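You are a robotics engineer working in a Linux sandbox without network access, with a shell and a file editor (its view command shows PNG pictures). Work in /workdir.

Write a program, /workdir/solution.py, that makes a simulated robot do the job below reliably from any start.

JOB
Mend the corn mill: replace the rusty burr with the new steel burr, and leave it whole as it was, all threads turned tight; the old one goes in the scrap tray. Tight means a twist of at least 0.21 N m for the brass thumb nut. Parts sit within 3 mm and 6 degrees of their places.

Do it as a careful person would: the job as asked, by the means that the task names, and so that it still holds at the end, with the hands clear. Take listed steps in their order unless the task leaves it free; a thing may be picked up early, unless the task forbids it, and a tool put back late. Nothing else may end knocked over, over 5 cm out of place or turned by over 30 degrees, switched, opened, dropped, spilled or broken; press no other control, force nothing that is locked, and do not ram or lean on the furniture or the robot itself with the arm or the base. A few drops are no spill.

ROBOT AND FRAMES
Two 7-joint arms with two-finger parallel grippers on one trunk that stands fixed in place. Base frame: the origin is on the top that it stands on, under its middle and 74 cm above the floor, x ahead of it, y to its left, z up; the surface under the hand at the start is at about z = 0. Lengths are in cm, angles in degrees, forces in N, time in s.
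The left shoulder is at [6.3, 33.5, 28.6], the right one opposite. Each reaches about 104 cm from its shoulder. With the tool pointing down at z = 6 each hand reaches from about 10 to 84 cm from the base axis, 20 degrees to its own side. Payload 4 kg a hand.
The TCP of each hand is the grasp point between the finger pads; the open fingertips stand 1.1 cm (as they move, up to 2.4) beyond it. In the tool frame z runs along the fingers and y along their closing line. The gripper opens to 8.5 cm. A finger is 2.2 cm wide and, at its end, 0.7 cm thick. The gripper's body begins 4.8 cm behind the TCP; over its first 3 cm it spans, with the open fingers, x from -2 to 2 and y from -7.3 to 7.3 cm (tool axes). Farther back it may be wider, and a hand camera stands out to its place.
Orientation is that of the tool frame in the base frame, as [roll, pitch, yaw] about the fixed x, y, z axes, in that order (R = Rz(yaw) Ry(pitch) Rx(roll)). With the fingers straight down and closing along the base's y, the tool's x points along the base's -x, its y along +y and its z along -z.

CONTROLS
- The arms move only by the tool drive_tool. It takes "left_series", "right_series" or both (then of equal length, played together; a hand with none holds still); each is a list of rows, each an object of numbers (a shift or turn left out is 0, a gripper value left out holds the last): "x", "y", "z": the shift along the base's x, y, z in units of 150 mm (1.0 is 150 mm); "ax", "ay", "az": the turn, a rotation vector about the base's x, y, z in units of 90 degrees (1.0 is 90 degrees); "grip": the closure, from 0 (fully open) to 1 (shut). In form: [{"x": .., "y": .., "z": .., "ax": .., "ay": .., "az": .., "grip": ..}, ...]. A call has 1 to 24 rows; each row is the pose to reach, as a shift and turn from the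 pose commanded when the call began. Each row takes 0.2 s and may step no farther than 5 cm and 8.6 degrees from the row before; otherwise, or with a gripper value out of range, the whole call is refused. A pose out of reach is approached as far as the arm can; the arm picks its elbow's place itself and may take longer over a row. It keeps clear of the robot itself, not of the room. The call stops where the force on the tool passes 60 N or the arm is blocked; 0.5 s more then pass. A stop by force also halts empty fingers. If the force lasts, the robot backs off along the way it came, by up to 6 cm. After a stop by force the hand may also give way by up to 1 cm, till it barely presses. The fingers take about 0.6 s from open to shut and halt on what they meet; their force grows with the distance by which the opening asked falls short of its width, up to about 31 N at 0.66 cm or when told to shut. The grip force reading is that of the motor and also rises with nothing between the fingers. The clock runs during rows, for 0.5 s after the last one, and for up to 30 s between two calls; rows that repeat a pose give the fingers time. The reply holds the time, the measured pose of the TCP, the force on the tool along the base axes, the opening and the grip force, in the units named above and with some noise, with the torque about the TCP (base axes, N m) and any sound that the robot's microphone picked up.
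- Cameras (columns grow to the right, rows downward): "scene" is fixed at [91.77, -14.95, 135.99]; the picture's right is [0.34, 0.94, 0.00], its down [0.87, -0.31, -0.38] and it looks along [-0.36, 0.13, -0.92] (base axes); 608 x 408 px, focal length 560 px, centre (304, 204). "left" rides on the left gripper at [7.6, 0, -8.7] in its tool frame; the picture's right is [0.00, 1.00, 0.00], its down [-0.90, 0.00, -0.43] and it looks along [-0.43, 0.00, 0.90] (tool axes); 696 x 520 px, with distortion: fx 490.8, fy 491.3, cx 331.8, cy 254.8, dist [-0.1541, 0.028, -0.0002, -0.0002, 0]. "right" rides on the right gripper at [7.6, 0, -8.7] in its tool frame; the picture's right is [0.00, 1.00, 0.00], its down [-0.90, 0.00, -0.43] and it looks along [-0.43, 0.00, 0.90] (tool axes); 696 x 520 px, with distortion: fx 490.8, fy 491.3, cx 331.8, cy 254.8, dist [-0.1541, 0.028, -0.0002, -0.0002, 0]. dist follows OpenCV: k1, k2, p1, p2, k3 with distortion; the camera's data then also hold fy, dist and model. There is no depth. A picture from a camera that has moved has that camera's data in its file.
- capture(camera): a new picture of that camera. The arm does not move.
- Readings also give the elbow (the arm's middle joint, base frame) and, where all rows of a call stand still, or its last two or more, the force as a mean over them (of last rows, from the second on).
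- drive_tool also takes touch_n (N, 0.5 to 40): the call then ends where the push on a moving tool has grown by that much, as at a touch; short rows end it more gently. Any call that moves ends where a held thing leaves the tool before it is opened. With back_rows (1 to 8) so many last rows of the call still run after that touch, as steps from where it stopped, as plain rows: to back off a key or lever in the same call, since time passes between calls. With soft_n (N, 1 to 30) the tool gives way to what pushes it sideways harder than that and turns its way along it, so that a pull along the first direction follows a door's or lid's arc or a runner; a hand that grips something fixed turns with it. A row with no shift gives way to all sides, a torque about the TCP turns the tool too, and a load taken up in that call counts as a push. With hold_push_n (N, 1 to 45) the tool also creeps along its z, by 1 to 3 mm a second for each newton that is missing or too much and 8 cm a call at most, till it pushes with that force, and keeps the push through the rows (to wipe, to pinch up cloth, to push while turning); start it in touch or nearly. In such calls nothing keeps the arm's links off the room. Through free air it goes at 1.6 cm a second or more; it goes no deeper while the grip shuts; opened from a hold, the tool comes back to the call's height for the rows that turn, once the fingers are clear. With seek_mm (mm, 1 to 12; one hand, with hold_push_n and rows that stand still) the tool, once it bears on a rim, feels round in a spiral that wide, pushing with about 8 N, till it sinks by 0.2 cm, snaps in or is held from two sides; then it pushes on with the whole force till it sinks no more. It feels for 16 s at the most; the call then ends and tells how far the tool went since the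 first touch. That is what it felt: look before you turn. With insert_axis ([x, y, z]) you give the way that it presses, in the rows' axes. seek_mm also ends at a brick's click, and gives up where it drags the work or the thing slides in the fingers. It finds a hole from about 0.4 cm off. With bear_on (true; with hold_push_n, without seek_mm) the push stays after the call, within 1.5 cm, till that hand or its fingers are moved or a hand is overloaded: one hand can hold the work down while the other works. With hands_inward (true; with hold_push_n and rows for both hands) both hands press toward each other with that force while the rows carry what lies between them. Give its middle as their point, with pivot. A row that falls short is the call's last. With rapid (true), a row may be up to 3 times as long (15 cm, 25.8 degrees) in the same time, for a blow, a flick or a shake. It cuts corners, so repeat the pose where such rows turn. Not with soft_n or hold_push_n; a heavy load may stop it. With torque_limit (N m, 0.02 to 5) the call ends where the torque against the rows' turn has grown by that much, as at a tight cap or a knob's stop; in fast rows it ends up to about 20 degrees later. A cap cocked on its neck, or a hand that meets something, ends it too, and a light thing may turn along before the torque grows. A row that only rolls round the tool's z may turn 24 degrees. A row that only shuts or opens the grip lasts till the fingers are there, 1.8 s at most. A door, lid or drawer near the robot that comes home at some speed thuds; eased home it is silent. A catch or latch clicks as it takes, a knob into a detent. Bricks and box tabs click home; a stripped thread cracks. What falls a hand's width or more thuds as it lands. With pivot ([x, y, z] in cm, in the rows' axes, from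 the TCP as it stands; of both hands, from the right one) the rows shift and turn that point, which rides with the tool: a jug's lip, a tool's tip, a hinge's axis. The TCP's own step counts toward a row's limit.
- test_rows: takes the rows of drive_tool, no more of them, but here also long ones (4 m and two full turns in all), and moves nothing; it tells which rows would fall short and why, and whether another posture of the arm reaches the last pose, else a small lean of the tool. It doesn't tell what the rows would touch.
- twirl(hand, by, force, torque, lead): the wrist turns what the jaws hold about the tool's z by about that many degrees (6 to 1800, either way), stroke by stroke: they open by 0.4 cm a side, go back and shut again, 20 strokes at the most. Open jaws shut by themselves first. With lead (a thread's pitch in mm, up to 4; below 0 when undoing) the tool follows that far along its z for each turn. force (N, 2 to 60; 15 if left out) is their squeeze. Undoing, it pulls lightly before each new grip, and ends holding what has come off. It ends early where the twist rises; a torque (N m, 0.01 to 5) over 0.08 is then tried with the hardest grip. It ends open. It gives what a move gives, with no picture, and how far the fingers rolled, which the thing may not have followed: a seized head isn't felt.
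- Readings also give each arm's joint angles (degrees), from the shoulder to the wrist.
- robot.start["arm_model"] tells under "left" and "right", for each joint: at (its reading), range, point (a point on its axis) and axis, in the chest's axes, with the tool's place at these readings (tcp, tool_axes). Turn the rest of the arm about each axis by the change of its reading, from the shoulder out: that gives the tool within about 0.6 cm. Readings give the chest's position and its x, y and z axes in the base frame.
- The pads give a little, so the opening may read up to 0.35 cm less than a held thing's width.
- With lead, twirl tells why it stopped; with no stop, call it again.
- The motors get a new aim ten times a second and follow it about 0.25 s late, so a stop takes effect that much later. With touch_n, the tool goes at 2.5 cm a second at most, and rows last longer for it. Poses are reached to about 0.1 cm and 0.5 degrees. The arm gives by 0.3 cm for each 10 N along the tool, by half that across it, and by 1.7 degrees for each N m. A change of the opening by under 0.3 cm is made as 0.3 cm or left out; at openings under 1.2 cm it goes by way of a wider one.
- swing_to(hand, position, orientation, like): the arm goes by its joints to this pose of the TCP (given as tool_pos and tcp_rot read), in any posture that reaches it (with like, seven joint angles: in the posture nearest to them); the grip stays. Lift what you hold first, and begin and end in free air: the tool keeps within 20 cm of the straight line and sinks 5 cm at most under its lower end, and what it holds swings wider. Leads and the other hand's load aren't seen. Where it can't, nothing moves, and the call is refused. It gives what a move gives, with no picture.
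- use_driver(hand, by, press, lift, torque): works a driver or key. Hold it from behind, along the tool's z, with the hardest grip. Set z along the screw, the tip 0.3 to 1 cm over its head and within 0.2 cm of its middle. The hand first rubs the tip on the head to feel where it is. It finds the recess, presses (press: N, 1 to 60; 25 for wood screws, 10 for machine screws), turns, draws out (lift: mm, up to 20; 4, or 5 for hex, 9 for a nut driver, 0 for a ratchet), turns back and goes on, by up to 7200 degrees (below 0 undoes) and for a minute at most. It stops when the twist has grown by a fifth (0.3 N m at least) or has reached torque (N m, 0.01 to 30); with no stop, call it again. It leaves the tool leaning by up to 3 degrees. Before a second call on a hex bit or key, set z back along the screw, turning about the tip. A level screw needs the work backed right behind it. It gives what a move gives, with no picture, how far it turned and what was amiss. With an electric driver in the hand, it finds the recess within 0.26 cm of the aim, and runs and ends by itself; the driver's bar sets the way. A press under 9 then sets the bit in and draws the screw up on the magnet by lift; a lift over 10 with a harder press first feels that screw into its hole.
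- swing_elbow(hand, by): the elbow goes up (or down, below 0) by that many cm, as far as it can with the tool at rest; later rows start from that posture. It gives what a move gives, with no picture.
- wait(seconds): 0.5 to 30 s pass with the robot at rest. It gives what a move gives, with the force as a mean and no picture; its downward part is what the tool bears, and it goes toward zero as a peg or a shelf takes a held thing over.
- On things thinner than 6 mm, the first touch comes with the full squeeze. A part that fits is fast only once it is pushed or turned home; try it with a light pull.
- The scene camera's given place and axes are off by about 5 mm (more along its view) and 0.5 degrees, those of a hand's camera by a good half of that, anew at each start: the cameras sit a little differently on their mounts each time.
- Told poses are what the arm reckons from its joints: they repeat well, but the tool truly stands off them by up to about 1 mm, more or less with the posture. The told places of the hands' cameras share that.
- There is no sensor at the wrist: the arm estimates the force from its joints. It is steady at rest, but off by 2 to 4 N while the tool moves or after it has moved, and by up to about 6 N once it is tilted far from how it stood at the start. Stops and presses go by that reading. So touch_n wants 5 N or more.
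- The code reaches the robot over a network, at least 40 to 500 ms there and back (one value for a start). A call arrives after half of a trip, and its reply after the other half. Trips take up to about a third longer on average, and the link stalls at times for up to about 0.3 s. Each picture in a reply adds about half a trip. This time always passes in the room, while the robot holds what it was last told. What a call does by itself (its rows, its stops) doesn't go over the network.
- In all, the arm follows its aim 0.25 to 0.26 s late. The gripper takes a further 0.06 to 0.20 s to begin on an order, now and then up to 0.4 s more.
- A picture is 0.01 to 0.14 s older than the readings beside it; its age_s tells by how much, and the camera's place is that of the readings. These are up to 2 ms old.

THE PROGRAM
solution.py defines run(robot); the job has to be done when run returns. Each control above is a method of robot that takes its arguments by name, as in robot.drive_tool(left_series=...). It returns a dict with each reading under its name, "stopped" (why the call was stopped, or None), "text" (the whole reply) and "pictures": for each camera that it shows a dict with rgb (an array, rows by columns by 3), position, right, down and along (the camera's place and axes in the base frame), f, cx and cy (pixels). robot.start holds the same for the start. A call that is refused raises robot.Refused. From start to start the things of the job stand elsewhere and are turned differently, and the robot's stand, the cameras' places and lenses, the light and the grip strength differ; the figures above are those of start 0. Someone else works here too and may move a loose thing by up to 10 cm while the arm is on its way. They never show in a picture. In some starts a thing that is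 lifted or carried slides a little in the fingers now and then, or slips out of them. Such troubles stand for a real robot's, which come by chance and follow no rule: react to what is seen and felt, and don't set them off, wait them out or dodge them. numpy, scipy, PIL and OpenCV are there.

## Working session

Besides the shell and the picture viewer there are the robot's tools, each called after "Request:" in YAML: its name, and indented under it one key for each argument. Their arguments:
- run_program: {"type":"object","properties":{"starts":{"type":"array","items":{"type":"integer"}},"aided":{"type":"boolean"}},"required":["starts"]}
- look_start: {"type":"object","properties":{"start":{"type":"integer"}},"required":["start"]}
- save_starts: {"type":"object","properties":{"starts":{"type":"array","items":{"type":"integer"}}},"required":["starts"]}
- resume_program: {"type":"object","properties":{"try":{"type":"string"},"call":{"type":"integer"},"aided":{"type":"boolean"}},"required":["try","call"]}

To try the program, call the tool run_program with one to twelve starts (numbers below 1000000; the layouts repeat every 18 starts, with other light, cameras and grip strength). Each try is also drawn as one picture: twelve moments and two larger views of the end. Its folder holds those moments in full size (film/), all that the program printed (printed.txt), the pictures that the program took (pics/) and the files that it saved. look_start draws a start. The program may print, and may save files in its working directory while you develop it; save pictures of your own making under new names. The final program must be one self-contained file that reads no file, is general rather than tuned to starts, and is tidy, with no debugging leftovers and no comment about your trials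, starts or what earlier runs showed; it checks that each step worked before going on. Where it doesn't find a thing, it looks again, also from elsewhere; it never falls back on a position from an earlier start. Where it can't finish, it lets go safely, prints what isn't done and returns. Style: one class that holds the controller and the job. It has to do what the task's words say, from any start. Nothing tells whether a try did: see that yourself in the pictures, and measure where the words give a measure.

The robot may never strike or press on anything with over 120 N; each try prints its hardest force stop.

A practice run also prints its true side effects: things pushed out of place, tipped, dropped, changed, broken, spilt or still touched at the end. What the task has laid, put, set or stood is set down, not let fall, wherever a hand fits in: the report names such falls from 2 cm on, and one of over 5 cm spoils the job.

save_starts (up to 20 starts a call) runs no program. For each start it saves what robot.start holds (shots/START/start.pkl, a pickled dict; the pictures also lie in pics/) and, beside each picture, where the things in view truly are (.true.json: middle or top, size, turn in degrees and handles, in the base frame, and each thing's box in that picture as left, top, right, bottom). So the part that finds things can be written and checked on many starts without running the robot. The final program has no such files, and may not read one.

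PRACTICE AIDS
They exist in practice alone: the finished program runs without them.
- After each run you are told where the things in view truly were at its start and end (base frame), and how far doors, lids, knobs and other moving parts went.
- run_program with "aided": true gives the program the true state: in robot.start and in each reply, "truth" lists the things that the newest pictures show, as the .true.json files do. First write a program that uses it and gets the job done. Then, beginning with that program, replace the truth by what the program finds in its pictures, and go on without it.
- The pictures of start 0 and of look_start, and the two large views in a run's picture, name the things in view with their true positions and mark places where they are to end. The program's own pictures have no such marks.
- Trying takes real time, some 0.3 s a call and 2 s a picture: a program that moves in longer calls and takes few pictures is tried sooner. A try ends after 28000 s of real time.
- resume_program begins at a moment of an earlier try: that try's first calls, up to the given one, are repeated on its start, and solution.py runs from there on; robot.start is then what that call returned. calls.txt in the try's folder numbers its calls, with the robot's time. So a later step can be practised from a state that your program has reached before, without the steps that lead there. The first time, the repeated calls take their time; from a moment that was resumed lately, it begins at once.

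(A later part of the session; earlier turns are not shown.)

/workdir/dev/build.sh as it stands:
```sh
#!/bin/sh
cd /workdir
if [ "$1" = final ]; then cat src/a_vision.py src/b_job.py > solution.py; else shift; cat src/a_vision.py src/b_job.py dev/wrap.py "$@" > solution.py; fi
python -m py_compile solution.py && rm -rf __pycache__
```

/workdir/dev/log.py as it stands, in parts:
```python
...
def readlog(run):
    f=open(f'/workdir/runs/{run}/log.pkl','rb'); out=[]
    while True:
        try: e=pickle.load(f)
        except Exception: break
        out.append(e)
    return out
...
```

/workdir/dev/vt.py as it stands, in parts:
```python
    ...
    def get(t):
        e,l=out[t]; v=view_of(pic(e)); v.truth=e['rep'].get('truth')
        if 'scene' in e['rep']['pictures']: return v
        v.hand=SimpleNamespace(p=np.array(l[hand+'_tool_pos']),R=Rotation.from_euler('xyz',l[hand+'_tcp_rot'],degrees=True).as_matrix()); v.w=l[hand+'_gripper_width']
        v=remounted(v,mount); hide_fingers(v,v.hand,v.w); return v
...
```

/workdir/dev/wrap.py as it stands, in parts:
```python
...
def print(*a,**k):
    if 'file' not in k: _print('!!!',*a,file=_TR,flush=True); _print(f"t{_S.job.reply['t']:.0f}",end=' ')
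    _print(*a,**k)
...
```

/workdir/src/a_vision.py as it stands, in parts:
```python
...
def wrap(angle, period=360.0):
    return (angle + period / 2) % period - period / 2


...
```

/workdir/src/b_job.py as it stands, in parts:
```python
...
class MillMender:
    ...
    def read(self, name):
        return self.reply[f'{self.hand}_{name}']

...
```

Request:
run_program:
  starts: [76,77,78,79,80,81,82,83,84,85,86,87]
  aided: true

```text
start 76: the program ran to its end; ended at 492 s after 261 calls; force stops 0; side effects: none; picture: runs/020_start76/film.png
truly, at the start (base frame, cm): steel burr middle [62.4, -12.4, 1.1], turned -3.0 degrees; mill hopper middle [53.0, -27.0, 10.0], turned 0.0 degrees; mill crank middle [57.9, -27.0, 16.7], turned 0.0 degrees; brass thumb nut middle [53.0, -27.0, 16.5], turned 0.0 degrees; rusty burr middle [53.0, -27.0, 7.3], turned 0.0 degrees; scrap top [77.7, -30.2, 0.4], turned 0.0 degrees; leaflet middle [54.1, 15.4, 13.3], turned 12.0 degrees
truly, at the end (base frame, cm): steel burr middle [53.0, -27.0, 7.3], turned 0.0 degrees; mill hopper middle [53.1, -27.0, 10.0], turned 0.0 degrees; mill crank middle [57.9, -27.1, 16.7], turned -1.0 degrees; brass thumb nut middle [53.0, -27.0, 16.5], turned 172.0 degrees; rusty burr middle [77.6, -30.2, 1.5], turned -30.0 degrees; scrap top [77.7, -30.2, 0.4], turned 0.0 degrees
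t492 The mill is mended.
t492 cpu 31

start 77: the program ran to its end; ended at 424 s after 262 calls; force stops 0; side effects: none; picture: runs/020_start77/film.png
truly, at the start (base frame, cm): steel burr middle [53.5, -35.9, 1.1], turned -42.0 degrees; mill hopper middle [43.0, -27.0, 10.0], turned 0.0 degrees; mill crank middle [47.9, -27.0, 16.7], turned 0.0 degrees; brass thumb nut middle [43.0, -27.0, 16.5], turned 0.0 degrees; rusty burr middle [43.0, -27.0, 7.3], turned 0.0 degrees; scrap top [72.1, -18.8, 0.4], turned -19.0 degrees; leaflet middle [53.5, 5.4, 13.3], turned -12.0 degrees
truly, at the end (base frame, cm): steel burr middle [43.0, -27.0, 7.3], turned -60.0 degrees; mill hopper middle [43.0, -27.0, 10.0], turned 0.0 degrees; mill crank middle [47.9, -27.1, 16.7], turned -2.0 degrees; brass thumb nut middle [43.0, -27.0, 16.5], turned 171.0 degrees; rusty burr middle [72.2, -18.8, 1.5], turned -10.0 degrees; scrap top [72.1, -18.8, 0.4], turned -19.0 degrees; leaflet middle [53.5, 5.4, 13.3], turned -12.0 degrees
t424 The mill is mended.
t424 cpu 31

start 78: the program ran to its end; ended at 478 s after 263 calls; force stops 0; side effects: none; picture: runs/020_start78/film.png
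truly, at the start (base frame, cm): steel burr middle [67.1, -35.2, 1.1], turned -121.0 degrees; mill hopper middle [53.0, -27.0, 10.0], turned 0.0 degrees; mill crank middle [57.9, -27.0, 16.7], turned 0.0 degrees; brass thumb nut middle [53.0, -27.0, 16.5], turned 0.0 degrees; rusty burr middle [53.0, -27.0, 7.3], turned 0.0 degrees; scrap top [83.5, -18.6, 0.4], turned -30.0 degrees; leaflet middle [55.3, 10.6, 13.3], turned 19.0 degrees
truly, at the end (base frame, cm): steel burr middle [53.0, -27.0, 7.3], turned -120.0 degrees; mill hopper middle [53.0, -27.0, 10.0], turned 0.0 degrees; mill crank middle [57.9, -27.1, 16.7], turned -2.0 degrees; brass thumb nut middle [53.0, -27.0, 16.5], turned 169.0 degrees; rusty burr middle [83.5, -18.5, 1.5], turned -30.0 degrees; scrap top [83.5, -18.6, 0.4], turned -30.0 degrees; leaflet middle [55.3, 10.6, 13.3], turned 19.0 degrees
t477 The mill is mended.
t477 cpu 31

start 79: the program ran to its end; ended at 430 s after 265 calls; force stops 0; side effects: none; picture: runs/020_start79/film.png
truly, at the start (base frame, cm): steel burr middle [58.7, -28.4, 1.1], turned -14.0 degrees; mill hopper middle [43.0, -27.0, 10.0], turned 0.0 degrees; mill crank middle [47.9, -27.0, 16.7], turned 0.0 degrees; brass thumb nut middle [43.0, -27.0, 16.5], turned 0.0 degrees; rusty burr middle [43.0, -27.0, 7.3], turned 0.0 degrees; scrap top [74.9, -29.9, 0.4], turned -37.0 degrees; leaflet middle [53.1, 7.0, 13.3], turned -14.0 degrees
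truly, at the end (base frame, cm): steel burr middle [43.0, -27.0, 7.3], turned 0.0 degrees; mill hopper middle [43.1, -27.0, 10.0], turned 0.0 degrees; mill crank middle [47.9, -27.2, 16.7], turned -2.0 degrees; brass thumb nut middle [43.0, -27.0, 16.5], turned 112.0 degrees; rusty burr middle [74.7, -30.1, 1.5], turned -20.0 degrees; scrap top [74.9, -29.9, 0.4], turned -37.0 degrees; leaflet middle [53.1, 7.0, 13.3], turned -14.0 degrees
t430 The mill is mended.
t430 cpu 31

start 80: the program ran to its end; ended at 436 s after 265 calls; force stops 0; side effects: none; picture: runs/020_start80/film.png
truly, at the start (base frame, cm): steel burr middle [54.2, -12.4, 1.1], turned -76.0 degrees; mill hopper middle [53.0, -27.0, 10.0], turned 0.0 degrees; mill crank middle [57.9, -27.0, 16.7], turned 0.0 degrees; brass thumb nut middle [53.0, -27.0, 16.5], turned 0.0 degrees; rusty burr middle [53.0, -27.0, 7.3], turned 0.0 degrees; scrap top [79.0, -22.1, 0.4], turned 10.0 degrees; leaflet middle [55.1, 6.2, 13.3], turned -6.0 degrees
truly, at the end (base frame, cm): steel burr middle [53.0, -27.0, 7.3], turned -120.0 degrees; mill hopper middle [53.0, -27.0, 10.0], turned 0.0 degrees; mill crank middle [57.9, -27.1, 16.7], turned -2.0 degrees; brass thumb nut middle [53.0, -27.0, 16.5], turned 77.0 degrees; rusty burr middle [79.2, -22.1, 1.5], turned -30.0 degrees; scrap top [79.0, -22.1, 0.4], turned 10.0 degrees; leaflet middle [55.1, 6.2, 13.3], turned -6.0 degrees
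t436 The mill is mended.
t436 cpu 32

start 81: the program ran to its end; ended at 429 s after 281 calls; force stops 0; side effects: none; picture: runs/020_start81/film.png
truly, at the start (base frame, cm): steel burr middle [57.8, -27.8, 1.1], turned 33.0 degrees; mill hopper middle [43.0, -27.0, 10.0], turned 0.0 degrees; mill crank middle [47.9, -27.0, 16.7], turned 0.0 degrees; brass thumb nut middle [43.0, -27.0, 16.5], turned 0.0 degrees; rusty burr middle [43.0, -27.0, 7.3], turned 0.0 degrees; scrap top [73.1, -32.3, 0.4], turned 3.0 degrees; leaflet middle [45.5, 4.6, 13.3], turned -20.0 degrees
truly, at the end (base frame, cm): steel burr middle [43.0, -27.0, 7.3], turned 60.0 degrees; mill hopper middle [43.0, -27.0, 10.0], turned 0.0 degrees; mill crank middle [47.9, -27.2, 16.7], turned -2.0 degrees; brass thumb nut middle [43.0, -27.0, 16.5], turned -162.0 degrees; rusty burr middle [73.0, -32.3, 1.5], turned -20.0 degrees; scrap top [73.1, -32.3, 0.4], turned 3.0 degrees; leaflet middle [45.5, 4.6, 13.3], turned -20.0 degrees
t197 Trouble: the steel burr is not where it was
t429 The mill is mended.
t429 cpu 38

start 82: the program ran to its end; ended at 512 s after 300 calls; force stops 0; side effects: none; picture: runs/020_start82/film.png
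truly, at the start (base frame, cm): steel burr middle [26.2, -12.5, 1.1], turned -32.0 degrees; mill hopper middle [17.0, -17.0, 10.0], turned 90.0 degrees; mill crank middle [17.0, -12.1, 16.7], turned 90.0 degrees; brass thumb nut middle [17.0, -17.0, 16.5], turned 90.0 degrees; rusty burr middle [17.0, -17.0, 7.3], turned 90.0 degrees; scrap top [14.6, 9.8, 0.4], turned -79.0 degrees
truly, at the end (base frame, cm): steel burr middle [17.0, -17.0, 7.3], turned -30.0 degrees; mill hopper middle [17.0, -17.0, 10.0], turned -150.0 degrees; mill crank middle [17.2, -12.1, 16.7], turned 88.0 degrees; brass thumb nut middle [17.0, -17.0, 16.5], turned -55.0 degrees; rusty burr middle [14.6, 9.9, 1.5], turned 40.0 degrees; scrap top [14.6, 9.8, 0.4], turned -79.0 degrees; scrap tray middle [14.6, 9.8, 1.3], turned -79.0 degrees
t246 Trouble: the hopper has moved
t250 Trouble: the hopper has moved
t511 The mill is mended.
t511 cpu 39

start 83: the program ran to its end; ended at 485 s after 271 calls; force stops 0; side effects: none; picture: runs/020_start83/film.png
truly, at the start (base frame, cm): steel burr middle [48.0, -36.3, 1.1], turned 92.0 degrees; mill hopper middle [43.0, -27.0, 10.0], turned 0.0 degrees; mill crank middle [47.9, -27.0, 16.7], turned 0.0 degrees; brass thumb nut middle [43.0, -27.0, 16.5], turned 0.0 degrees; rusty burr middle [43.0, -27.0, 7.3], turned 0.0 degrees; scrap top [70.1, -22.5, 0.4], turned 34.0 degrees; leaflet middle [49.8, 13.7, 13.3], turned 18.0 degrees
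truly, at the end (base frame, cm): steel burr middle [43.0, -27.0, 7.3], turned 60.0 degrees; mill hopper middle [43.0, -27.1, 10.0], turned 0.0 degrees; mill crank middle [47.9, -27.1, 16.7], turned -2.0 degrees; brass thumb nut middle [43.0, -27.0, 16.5], turned 64.0 degrees; rusty burr middle [70.1, -22.4, 1.5], turned 0.0 degrees; scrap top [70.1, -22.5, 0.4], turned 34.0 degrees; scrap tray middle [70.1, -22.5, 1.3], turned 34.0 degrees
t485 The mill is mended.
t485 cpu 31

start 84: the program ran to its end; ended at 578 s after 304 calls; force stops 0; side effects: none; picture: runs/020_start84/film.png
truly, at the start (base frame, cm): steel burr middle [57.8, -24.2, 1.1], turned 36.0 degrees; mill hopper middle [43.0, -27.0, 10.0], turned 0.0 degrees; mill crank middle [47.9, -27.0, 16.7], turned 0.0 degrees; brass thumb nut middle [43.0, -27.0, 16.5], turned 0.0 degrees; rusty burr middle [43.0, -27.0, 7.3], turned 0.0 degrees; scrap top [72.1, -31.9, 0.4], turned -21.0 degrees; leaflet middle [44.3, 8.6, 13.3], turned -19.0 degrees
truly, at the end (base frame, cm): steel burr middle [43.0, -27.0, 7.3], turned 60.0 degrees; mill hopper middle [43.1, -27.0, 10.0], turned 0.0 degrees; mill crank middle [47.9, -27.1, 16.7], turned -2.0 degrees; brass thumb nut middle [43.0, -27.0, 16.5], turned 111.0 degrees; rusty burr middle [72.3, -32.0, 1.5], turned -20.0 degrees; scrap top [72.1, -31.9, 0.4], turned -21.0 degrees; leaflet middle [44.3, 8.6, 13.3], turned -19.0 degrees
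t325 Trouble: the crank has slipped out of the fingers
t355 Trouble: the crank has slipped out of the fingers
t355 Trouble: stopped in row 1 (right hand): the held thing left the tool; the commanded pose is now the measured one
t577 The mill is mended.
t577 cpu 47

start 85: the program ran to its end; ended at 443 s after 273 calls; force stops 0; side effects: none; picture: runs/020_start85/film.png
truly, at the start (base frame, cm): steel burr middle [21.0, -2.7, 1.1], turned 166.0 degrees; mill hopper middle [17.0, -17.0, 10.0], turned 90.0 degrees; mill crank middle [17.0, -12.1, 16.7], turned 90.0 degrees; brass thumb nut middle [17.0, -17.0, 16.5], turned 90.0 degrees; rusty burr middle [17.0, -17.0, 7.3], turned 90.0 degrees
truly, at the end (base frame, cm): steel burr middle [17.0, -17.0, 7.3], turned -30.0 degrees; mill hopper middle [17.0, -17.0, 10.0], turned 90.0 degrees; mill crank middle [17.1, -12.1, 16.7], turned 88.0 degrees; brass thumb nut middle [17.0, -17.0, 16.5], turned -57.0 degrees; rusty burr middle [16.2, 15.7, 1.5], turned 50.0 degrees; scrap top [16.3, 15.7, 0.4], turned 77.0 degrees; scrap tray middle [16.3, 15.7, 1.3], turned 77.0 degrees
t207 Trouble: the steel burr has moved
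t443 The mill is mended.
t443 cpu 32

start 86: the program ran to its end; ended at 503 s after 261 calls; force stops 0; side effects: none; picture: runs/020_start86/film.png
truly, at the start (base frame, cm): steel burr middle [53.5, -34.3, 1.1], turned -46.0 degrees; mill hopper middle [43.0, -27.0, 10.0], turned 0.0 degrees; mill crank middle [47.9, -27.0, 16.7], turned 0.0 degrees; brass thumb nut middle [43.0, -27.0, 16.5], turned 0.0 degrees; rusty burr middle [43.0, -27.0, 7.3], turned 0.0 degrees; scrap top [68.0, -16.9, 0.4], turned 137.0 degrees; leaflet middle [44.4, 15.5, 13.3], turned 10.0 degrees
truly, at the end (base frame, cm): steel burr middle [43.0, -27.0, 7.3], turned -60.0 degrees; mill hopper middle [43.1, -27.0, 10.0], turned 0.0 degrees; mill crank middle [47.9, -27.2, 16.7], turned -2.0 degrees; brass thumb nut middle [43.0, -27.0, 16.5], turned -176.0 degrees; rusty burr middle [67.9, -17.0, 1.5], turned 0.0 degrees; scrap top [68.0, -16.9, 0.4], turned 137.0 degrees; scrap tray middle [68.0, -16.9, 1.3], turned 137.0 degrees
t502 The mill is mended.
t502 cpu 31

start 87: the program ran to its end; ended at 502 s after 269 calls; force stops 0; side effects: none; picture: runs/020_start87/film.png
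truly, at the start (base frame, cm): steel burr middle [58.4, -11.1, 1.1], turned 154.0 degrees; mill hopper middle [53.0, -27.0, 10.0], turned 0.0 degrees; mill crank middle [57.9, -27.0, 16.7], turned 0.0 degrees; brass thumb nut middle [53.0, -27.0, 16.5], turned 0.0 degrees; rusty burr middle [53.0, -27.0, 7.3], turned 0.0 degrees; scrap top [78.3, -21.5, 0.4], turned -19.0 degrees
truly, at the end (base frame, cm): steel burr middle [53.0, -27.0, 7.3], turned 120.0 degrees; mill hopper middle [53.0, -26.9, 10.0], turned 0.0 degrees; mill crank middle [57.9, -27.1, 16.7], turned -2.0 degrees; brass thumb nut middle [53.0, -27.0, 16.5], turned -164.0 degrees; rusty burr middle [78.5, -21.3, 1.5], turned 30.0 degrees; scrap top [78.3, -21.5, 0.4], turned -19.0 degrees; leaflet middle [61.4, 10.9, 13.3], turned 7.0 degrees
t262 Trouble: the hopper has moved
t501 The mill is mended.
t501 cpu 32
```

```bash
cd /workdir && grep -n "fit hopper\|!!!" runs/020_start82/trace.txt | cut -c1-170; echo; awk '/install.take.reach_for.*:crank/{f=1} f' runs/020_start84/trace.txt | head -90 | cut -c1-230
```

```text
100:      fit hopper [17.04 -17.16 6.20] yaw 89.9 tilt 0.0 e0.74 c0.88 ERR 0.04 -0.16 0.05 yaw -0.1 true tilt 0
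103:      fit hopper [17.04 -17.16 6.20] yaw 89.9 tilt 0.0 e0.69 c0.90 ERR 0.04 -0.16 0.05 yaw -0.1 true tilt 0
108:      fit hopper [17.11 -17.14 6.12] yaw 89.8 tilt 0.0 e0.65 c0.75 ERR 0.01 -0.14 -0.03 yaw -0.2 true tilt 0
112:      fit hopper [-3.93 -16.21 3.45] yaw 74.5 tilt 0.3 e0.71 c0.89 ERR -0.03 -0.21 -0.10 yaw -0.5 true tilt 0
116:      fit hopper [-3.99 -16.30 -0.05] yaw 74.8 tilt 0.3 e0.74 c0.95 ERR 0.01 -0.20 -0.00 yaw -0.2 true tilt 0
120:      fit hopper [-3.98 -16.21 0.00] yaw 74.5 tilt 0.0 e0.83 c1.00 ERR 0.02 -0.21 0.05 yaw -0.5 true tilt 0
177:      fit hopper [-4.90 -17.43 0.00] yaw 90.9 tilt 0.0 e0.07 c0.47 NO ERR -1.10 3.57 0.05 yaw 15.9 true tilt 0
178:      fit hopper [-3.89 -19.21 0.00] yaw 74.9 tilt 0.0 e0.83 c0.96 ERR -0.09 1.79 0.05 yaw -0.1 true tilt 0
179:!!! Trouble: the hopper has moved
183:      fit hopper [-4.26 -20.70 0.00] yaw 71.2 tilt 0.0 e0.04 c0.50 NO ERR -0.56 1.80 0.05 yaw -3.8 true tilt 0
184:      fit hopper [-3.76 -22.69 0.00] yaw 75.1 tilt 0.0 e0.81 c0.96 ERR -0.06 -0.19 0.05 yaw 0.1 true tilt 0
185:!!! Trouble: the hopper has moved
190:      fit hopper [-3.71 -22.63 0.00] yaw 75.0 tilt 0.0 e0.88 c1.00 ERR -0.01 -0.13 0.05 yaw -0.0 true tilt 0
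193:      fit hopper [-3.69 -22.64 0.00] yaw 74.9 tilt 0.0 e0.87 c1.00 ERR 0.01 -0.14 0.05 yaw -0.1 true tilt 0
207:      fit hopper [-1.98 -16.49 0.00] yaw -45.8 tilt 0.0 e0.86 c1.00 ERR -0.08 -0.09 0.05 yaw 0.2 true tilt 0
210:      fit hopper [-1.96 -16.50 0.00] yaw -45.7 tilt 0.0 e0.88 c1.00 ERR -0.06 -0.10 0.05 yaw 0.3 true tilt 0
213:      fit hopper [-1.98 -16.49 0.00] yaw -45.8 tilt 0.0 e0.84 c1.00 ERR -0.08 -0.09 0.05 yaw 0.2 true tilt 0
216:      fit hopper [-1.99 -16.51 0.00] yaw -45.8 tilt 0.0 e0.73 c0.95 ERR -0.09 -0.11 0.05 yaw 0.2 true tilt 0
221:      fit hopper [-1.93 -16.53 -0.08] yaw -45.7 tilt 0.0 e0.80 c0.79 ERR -0.03 -0.13 -0.03 yaw 0.3 true tilt 0
226:      fit hopper [17.14 -17.22 18.90] yaw 80.2 tilt 0.3 e0.77 c0.88 ERR 0.04 -0.12 -0.05 yaw -9.8 true tilt 0
229:      fit hopper [17.09 -17.13 18.25] yaw 99.0 tilt 0.3 e0.80 c0.79 ERR -0.01 -0.13 -0.10 yaw -0.0 true tilt 0
233:      fit hopper [17.05 -17.06 6.13] yaw 90.2 tilt 0.3 e0.74 c0.88 ERR 0.05 -0.06 -0.02 yaw 0.2 true tilt 0
237:      fit hopper [17.04 -17.16 6.20] yaw 90.3 tilt 0.0 e0.73 c1.00 ERR 0.04 -0.16 0.05 yaw 0.3 true tilt 0
347:!!! The mill is mended.
348:!!! cpu 39

153 t313 install.take.reach_for.travel.move:crank  [50.44 -11.14 9.37 | 150 -0.2 0.1] F-2 1 -1 Mz0.07 w4.25 J1 47 -42 92 37 56 94 e58  
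154 PIC install.take.reach_for.confirm:crank
      fit crank [48.00 -9.86 0.00] yaw -30.1 tilt 0.0 e0.77 c1.00 ERR 0.04 -0.01 0.00 yaw -0.1 true tilt 0
155 t316 install.take.reach_for.move:crank  [50.45 -11.22 4.94 | 150 -0.2 -0.1] F-1 0 -0 Mz0.28 w3.16 J3 50 -39 95 40 50 91 e56  
156 PIC install.take.reach_for.confirm:crank
      fit crank [47.96 -9.87 0.00] yaw -30.1 tilt 0.0 e0.83 c1.00 ERR 0.00 -0.02 0.00 yaw -0.1 true tilt 0
157 t318 install.take.reach_for.move:crank  [50.40 -11.21 4.52 | 150 -0.3 -0.2] F-1 1 0 Mz0.07 w3.16 J3 50 -39 95 40 49 91 e56  
158 t319 install.take.reach_for.move:crank  [50.41 -11.25 2.48 | 150 -0.3 -0.2] F-2 2 1 Mz0.07 w3.16 J4 52 -38 96 42 47 90 e55  
159 t321 install.take.pinch.jaws:crank  [50.40 -11.24 2.45 | 150 -0.4 -0.2] F-2 3 1 Mz0.11 w1.6 J4 52 -38 96 42 47 90 e55  
160 PIC install.take.gauge:crank
      fit crank [47.98 -9.80 0.05] yaw -30.3 tilt 0.0 e0.71 c1.00 ERR 0.02 0.05 0.05 yaw -0.3 true tilt 0
161 t323 install.take.lift.move:crank  [50.46 -11.26 5.56 | 150 -0.1 -0.2] F-1 2 -2 Mz0.18 w1.6 J2 50 -40 95 39 50 92 e56  
162 t325 install.carry.travel.move:crank  [50.43 -11.30 19.29 | 150 -0.3 -0.3] F0 1 -1 Mz0.28 w0.0 J-1 39 -47 86 30 68 99 e62 stopped in row 4 (right hand): the held thing left the tool; the commanded pose is now the measured one 
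!!! Trouble: the crank has slipped out of the fingers
163 t326 recover.jaws  [50.43 -11.28 19.29 | 150 -0.3 -0.2] F0 1 -1 Mz0.29 w0.99 J-1 39 -47 86 30 68 99 e62  
164 t328 recover.move  [50.40 -11.30 26.31 | 150 -0.3 -0.3] F2 1 0 Mz0.3 w0.99 J-2 35 -49 78 26 78 103 e63  
165 t331 install.seated.where.look_down_on.travel.move:crank  [43.01 -18.39 35.66 | 60 20.1 0.0] F-2 1 -1 Mz0.02 w8.47 J-26 3 -38 98 -14 66 53 e71  
166 PIC install.seated.where.look_down_on:crank
      fit crank [44.21 -7.74 0.00] yaw -39.8 tilt 0.0 e0.76 c1.00 ERR -0.04 0.11 0.00 yaw 0.2 true tilt 0
167 t338 install.seated.where.glimpse.look_down_on.travel.move:crank  [47.23 -12.26 19.66 | 58 4.9 0.2] F-0 0 0 Mz0.05 w8.47 J2 28 -32 97 15 56 19 e66  
168 PIC install.seated.where.glimpse.look_down_on:crank
      fit crank [44.19 -7.75 0.00] yaw -39.8 tilt 0.0 e0.70 c1.00 ERR -0.05 0.10 0.00 yaw 0.2 true tilt 0
169 t344 install.take.reach_for.travel.move:crank  [46.39 -9.48 9.47 | 140 0.2 0.1] F-0 0 0 Mz0.17 w4.25 J2 46 -47 98 39 54 76 e58  
170 PIC install.take.reach_for.confirm:crank
      fit crank [44.19 -7.79 0.00] yaw -39.9 tilt 0.0 e0.78 c1.00 ERR -0.05 0.06 0.00 yaw 0.1 true tilt 0
171 t347 install.take.reach_for.move:crank  [46.34 -9.59 4.99 | 140 0.2 0.0] F0 -2 0 Mz0.09 w3.23 J4 49 -43 100 43 48 73 e56  
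172 PIC install.take.reach_for.confirm:crank
      fit crank [44.19 -7.82 0.00] yaw -39.9 tilt 0.0 e0.85 c1.00 ERR -0.06 0.03 0.00 yaw 0.1 true tilt 0
173 t349 install.take.reach_for.move:crank  [46.33 -9.58 4.52 | 140 0.2 0.0] F1 -2 0 Mz0.26 w3.23 J4 50 -43 100 44 48 73 e56  
174 t351 install.take.reach_for.move:crank  [46.33 -9.56 2.52 | 140 0.2 0.0] F-1 -2 -0 Mz0.23 w3.23 J5 51 -41 101 45 46 72 e55  
175 t352 install.take.pinch.jaws:crank  [46.32 -9.57 2.50 | 140 0.2 0.0] F-1 -2 -0 Mz0.25 w1.6 J5 51 -41 101 45 46 72 e55  
176 PIC install.take.gauge:crank
      fit crank [44.22 -7.78 0.04] yaw -40.2 tilt 0.0 e0.79 c1.00 ERR -0.03 -0.03 0.04 yaw -0.2 true tilt 0
177 t355 install.take.lift.move:crank  [46.38 -9.58 5.55 | 140 0.2 0.0] F1 0 -1 Mz0.17 w0.48 J3 49 -43 100 43 49 74 e57  
!!! Trouble: the crank has slipped out of the fingers
178 t355 recover.move  [46.30 -9.56 5.53 | 140 0.3 0.1] F1 0 -1 Mz0.17 w0.0 J3 49 -43 100 42 49 74 e57 stopped in row 1 (right hand): the held thing left the tool; the commanded pose is now the measured one 
!!! Trouble: stopped in row 1 (right hand): the held thing left the tool; the commanded pose is now the measured one
179 t359 install.seated.where.look_down_on.travel.move:crank  [43.18 -10.02 30.48 | 64 5.0 0.0] F-1 3 -0 Mz-0.03 w8.47 J2 19 -38 88 10 72 23 e68  
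180 PIC install.seated.where.look_down_on:crank
      fit crank [43.00 -6.78 0.00] yaw -43.4 tilt 0.0 e0.82 c1.00 ERR 0.08 0.08 0.00 yaw -0.4 true tilt 0
181 t364 install.seated.where.glimpse.look_down_on.travel.move:crank  [43.60 -15.58 18.71 | 60 19.8 0.1] F-1 1 0 Mz0.04 w8.47 J-20 20 -44 118 2 32 39 e68  
182 PIC install.seated.where.glimpse.look_down_on:crank
      fit crank [42.97 -6.83 0.00] yaw -43.4 tilt 0.0 e0.80 c1.00 ERR 0.06 0.03 0.00 yaw -0.4 true tilt 0
183 t371 install.take.reach_for.travel.move:crank  [45.05 -8.72 9.50 | 137 0.1 0.0] F-3 1 1 Mz0.17 w4.15 J5 43 -43 100 36 52 73 e59  
184 PIC install.take.reach_for.confirm:crank
      fit crank [42.95 -6.87 0.00] yaw -43.4 tilt 0.0 e0.77 c1.00 ERR 0.04 -0.02 0.00 yaw -0.4 true tilt 0
185 t374 install.take.reach_for.move:crank  [45.00 -8.84 4.96 | 136 0.2 0.0] F-2 0 -1 Mz0.13 w3.16 J7 47 -40 102 40 46 70 e58  
186 PIC install.take.reach_for.confirm:crank
      fit crank [42.94 -6.87 0.00] yaw -43.4 tilt 0.0 e0.86 c1.00 ERR 0.02 -0.01 0.00 yaw -0.4 true tilt 0
187 t376 install.take.reach_for.move:crank  [44.97 -8.76 4.54 | 136 0.2 0.0] F-2 1 -1 Mz0.24 w3.16 J7 48 -39 102 41 45 70 e57  
188 t378 install.take.reach_for.move:crank  [44.97 -8.78 2.46 | 136 0.2 0.0] F-1 2 1 Mz0.1 w3.16 J8 50 -37 103 42 43 68 e56  
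189 t379 install.take.pinch.jaws:crank  [44.99 -8.81 2.50 | 136 0.2 0.0] F-1 2 1 Mz0.19 w1.6 J8 50 -37 103 42 43 68 e56  
190 PIC install.take.gauge:crank
      fit crank [42.94 -6.85 0.03] yaw -43.6 tilt 0.0 e0.75 c1.00 ERR -0.03 -0.05 0.03 yaw 0.4 true tilt 0
191 t381 install.take.lift.move:crank  [44.99 -8.85 5.50 | 136 0.3 0.0] F-0 2 -4 Mz0.09 w1.6 J6 47 -40 102 40 47 71 e58  
192 t385 install.carry.travel.move:crank  [45.82 -26.95 21.43 | -180 0.1 0.1] F2 1 -2 Mz0.03 w1.6 J-35 34 -67 101 34 68 138 e64  
193 PIC install.gauge:crank
      fit crank [43.04 -26.95 18.96] yaw 0.3 tilt 0.1 e0.73 c1.00 ERR -0.06 -0.05 0.06 yaw 0.3 true tilt 0
194 t387 install.move:crank  [45.72 -26.90 20.78 | -180 0.1 0.2] F1 2 -2 Mz-0.05 w1.6 J-34 35 -67 102 35 68 137 e63  
195 PIC install.gauge:crank
      fit crank [42.95 -26.91 18.35] yaw 0.3 tilt 0.2 e0.72 c1.00 ERR -0.05 -0.01 0.05 yaw 0.3 true tilt 0
196 t388 install.move:crank  [45.78 -26.90 20.35 | -180 0.1 0.2] F1 1 -3 Mz0.18 w1.6 J-34 35 -66 102 35 67 137 e63  
197 t391 install.ease_on.lower.move:crank  [45.77 -26.96 16.47 | -180 0.1 0.2] F1 -0 1 Mz0.21 w1.6 J-32 38 -63 106 39 62 134 e62 stopped in row 8 (right hand): the force on the tool changed by as much as was asked; the commanded p
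198 PIC install.ease_on.lower.gauge:crank
      fit crank [42.97 -26.99 14.05] yaw 0.3 tilt 0.2 e0.60 c1.00 ERR 0.01 0.01 -0.03 yaw 0.3 true tilt 1
199 t393 install.move:crank  [45.77 -26.85 16.46 | -177 0.1 -0.2] F-1 -2 1 Mz0.2 w1.6 J-33 38 -64 106 39 62 136 e62  
200 t395 install.let_go.jaws:crank  [45.78 -26.81 16.47 | -177 0.1 -0.2] F-0 -1 2 Mz0.14 w3.2 J-33 38 -64 106 39 62 136 e62  
201 t396 install.let_go.move:crank  [45.78 -26.79 23.52 | -177 -0.0 -0.2] F-0 -1 1 Mz0.07 w3.2 J-36 33 -70 99 33 71 142 e64  
202 PIC install.let_go.confirm:crank
      fit crank [43.02 -26.93 14.00] yaw 0.1 tilt 0.0 e0.65 c1.00 ERR 0.03 0.07 -0.14 yaw 0.1 true tilt 5
203 t401 run_nut_down.install.take.reach_for.travel.move:nut  [53.85 -33.88 15.58 | 76 -0.0 -0.2] F-2 1 2 Mz0.16 w5.3 J-22 36 -33 92 22 58 58 e63  
204 t403 run_nut_down.install.take.reach_for.travel.move:nut  [56.09 -35.90 9.82 | 45 -0.0 -0.3] F-1 2 0 Mz0.11 w5.3 J-17 41 -22 92 19 51 32 e60  
205 PIC run_nut_down.install.take.reach_for.confirm:nut
      fit nut [56.10 -35.87 0.00] yaw -119.8 tilt 0.0 e0.86 c1.00 ERR -0.00 0.03 0.00 yaw 0.0 true tilt 0
206 t405 run_nut_down.install.take.reach_for.move:nut  [56.09 -35.86 5.39 | 45 -0.0 -0.2] F-1 2 -1 Mz0.05 w4.32 J-17 45 -22 94 22 45 30 e58  
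207 PIC run_nut_down.install.take.reach_for.confirm:nut
      fit nut [56.09 -35.91 0.00] yaw -119.8 tilt 0.0 e0.78 c1.00 ERR -0.01 -0.01 0.00 yaw 0.0 true tilt 0
208 t407 run_nut_down.install.take.reach_for.move:nut  [56.18 -35.86 4.87 | 45 -0.0 -0.2] F-2 2 -1 Mz0.1 w4.32 J-16 46 -22 93 22 45 30 e58  
209 t409 run_nut_down.install.take.reach_for.move:nut  [56.15 -35.89 2.89 | 45 -0.1 -0.1] F-0 2 -1 Mz0.27 w4.32 J-16 48 -20 94 23 42 29 e57  
210 t411 run_nut_down.install.take.pinch.jaws:nut  [56.17 -35.89 2.93 | 45 -0.0 -0.2] F-0 2 -1 Mz0.26 w3.03 J-16 48 -20 94 23 42 29 e57  
211 PIC run_nut_down.install.take.gauge:nut
      fit nut [56.13 -35.88 0.10] yaw -119.8 tilt 0.0 e0.76 c1.00 ERR 0.03 0.02 0.10 yaw 0.0 true tilt 0
212 t413 run_nut_down.install.take.lift.move:nut  [56.14 -35.88 5.89 | 45 -0.0 -0.2] F0 1 -1 Mz-0.08 w3.03 J-17 45 -22 93 22 46 30 e58  
213 t416 run_nut_down.install.carry.travel.move:nut  [43.02 -26.88 21.75 | 45 0.2 -0.6] F-2 1 -2 Mz0.27 w2.99 J-14 17 -30 107 10 58 25 e69  
214 PIC run_nut_down.install.gauge:nut
      fit nut [43.06 -26.92 18.89] yaw -119.9 tilt 0.4 e0.78 c1.00 ERR 0.06 0.08 0.09 yaw 0.0 true tilt 0
215 t418 run_nut_down.install.move:nut  [43.00 -26.88 21.18 | 45 0.1 -0.5] F-1 2 -2 Mz0.14 w2.99 J-14 18 -30 107 11 58 24 e69  
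216 PIC run_nut_down.install.gauge:nut
      fit nut [42.99 -26.91 18.34] yaw -119.9 tilt 0.3 e0.78 c1.00 ERR -0.01 0.09 0.04 yaw 0.0 true tilt 0
217 t420 run_nut_down.install.move:nut  [43.09 -26.91 20.75 | 45 0.1 -0.5] F-1 3 -2 Mz0.2 w2.99 J-14 18 -29 107 11 57 24 e69  
```

```bash
cd /workdir && cat > dev/t_end.py <<'EOF'
from vt import *
import glob,os
for d in sorted(glob.glob('/workdir/runs/0[12][0-3]_start*')):
    run=os.path.basename(d)
    try: L=[e for e in readlog(run) if e['rep'].get('truth')]
    except Exception: continue
    ys=[t['yaw'] for e in L for t in e['rep']['truth'] if t['name']=='mill hopper']
    if ys and abs(wrap(ys[-1]-ys[0]))>2: print(run,ys[0],ys[-1],open(d+'/printed.txt').read().replace('\n',' | ')[-200:])
EOF
cd dev && timeout 550 python t_end.py; cat ../runs/020_start82/printed.txt; ls ../runs/020_start82
```

```text
010_start10 90.0 60.0 0.9 90.0  ['fingers rolled: 180.0', 'strokes: 2'] | t340 0.8 117.0 0.9 90.0  ['fingers rolled: 180.0', 'strokes: 2'] | t359 1.1 -63.0 0.9 90.0  ['fingers rolled: 180.0', 'strokes: 2'] | t360 cpu 15 | 
011_start28 90.0 45.0  t279 Trouble: the arm finds no way there | t280 Trouble: the arm finds no way there | t280 Not done: fit the hopper, fit the crank, screw the nut on, tighten the nut, check the work. | t280 cpu 19 | 
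011_start31 90.0 7.0 e: the hopper is nowhere to be seen | t480 Trouble: the hopper is nowhere to be seen | t483 Not done: fit the hopper, fit the crank, screw the nut on, tighten the nut, check the work. | t483 cpu 66 | 
012_start37 0.0 -22.0 t124 Trouble: dropped | t163 Trouble: dropped | t196 Trouble: dropped | t229 Trouble: dropped | t263 Trouble: dropped | t281 end | 
012_start38 45.0 40.0 t138 Trouble: dropped | t170 Trouble: dropped | t229 Trouble: dropped | t256 Trouble: dropped | t277 Trouble: dropped | t294 end | 
012_start39 45.0 -120.0 t132 Trouble: dropped | t166 Trouble: dropped | t206 Trouble: dropped | t246 Trouble: dropped | t278 Trouble: dropped | t300 end | 
012_start42 0.0 159.0 t131 Trouble: dropped | t169 Trouble: dropped | t229 Trouble: dropped | t262 Trouble: dropped | t297 Trouble: dropped | t314 end | 
012_start46 90.0 85.0 t143 Trouble: dropped | t184 Trouble: dropped | t225 Trouble: dropped | t270 Trouble: dropped | t317 Trouble: dropped | t340 end | 
012_start47 0.0 171.0 pped | t146 Trouble: dropped | t212 Trouble: dropped | t249 Trouble: dropped | t294 Trouble: dropped | t308 Trouble: the arm finds no way there | t322 Trouble: the arm finds no way there | t322 end | 
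013_start49 90.0 -43.0 rt | t1477 Trouble: the hopper is nowhere to be seen | t1480 Trouble: the arm fell short | t1480 RESULT hopper False  953s [([5.2, -23.7, 6.2], 117)] | t1481 Trouble: the arm fell short | t1481 end | 
013_start50 0.0 -60.0 1 Trouble: dropped rusty burr | t351 RESULT rusty burr True  45s [([68.3, -16.6, 1.5], 0)] | t364 Trouble: dropped steel burr | t402 RESULT steel burr True  51s [([43.0, -27.0, 7.3], 0)] | t402 end | 
013_start52 90.0 160.0 is not where it was | t985 Trouble: the steel burr is not where it was | t1007 Trouble: the steel burr is not where it was | t1011 RESULT steel burr False  115s [([26.6, 3.3, 2.8], 90)] | t1012 end | 
013_start53 0.0 46.0 LT rusty burr True  56s [([82.4, -17.2, 1.5], 0)] | t673 Trouble: the steel burr has moved | t690 Trouble: dropped steel burr | t755 RESULT steel burr True  87s [([53.0, -27.0, 7.3], 0)] | t755 end | 
013_start54 45.0 -161.0 urr True  59s [([62.2, 19.5, 1.5], 0)] | t967 Trouble: the steel burr is not where it was | t990 Trouble: dropped steel burr | t1031 RESULT steel burr True  69s [([42.4, -2.8, 7.3], 0)] | t1031 end | 
013_start55 0.0 4.0 5 Trouble: dropped rusty burr | t285 RESULT rusty burr True  48s [([69.5, -23.1, 1.5], 0)] | t299 Trouble: dropped steel burr | t368 RESULT steel burr True  83s [([43.0, -27.1, 7.3], 0)] | t368 end | 
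013_start57 45.0 30.0 met something at the steel burr | t897 Trouble: the fingers met something at the steel burr | t915 Trouble: dropped steel burr | t958 RESULT steel burr True  79s [([42.4, -2.8, 7.3], 0)] | t958 end | 
020_start82 90.0 -150.0 t246 Trouble: the hopper has moved | t250 Trouble: the hopper has moved | t511 The mill is mended. | t511 cpu 39 | 
t246 Trouble: the hopper has moved
t250 Trouble: the hopper has moved
t511 The mill is mended.
t511 cpu 39
calls.txt
film
film.png
log.pkl
pics
printed.txt
solution.py
trace.txt
```

```bash
cd /workdir && cp -r src src_020 && sh dev/build.sh dev dev/x_fall.py && tail -3 solution.py
```

```text
            if name in J.mislaid: J.at.pop(name,None)
        if J.reply['t']>1100: break
    print('end')
```

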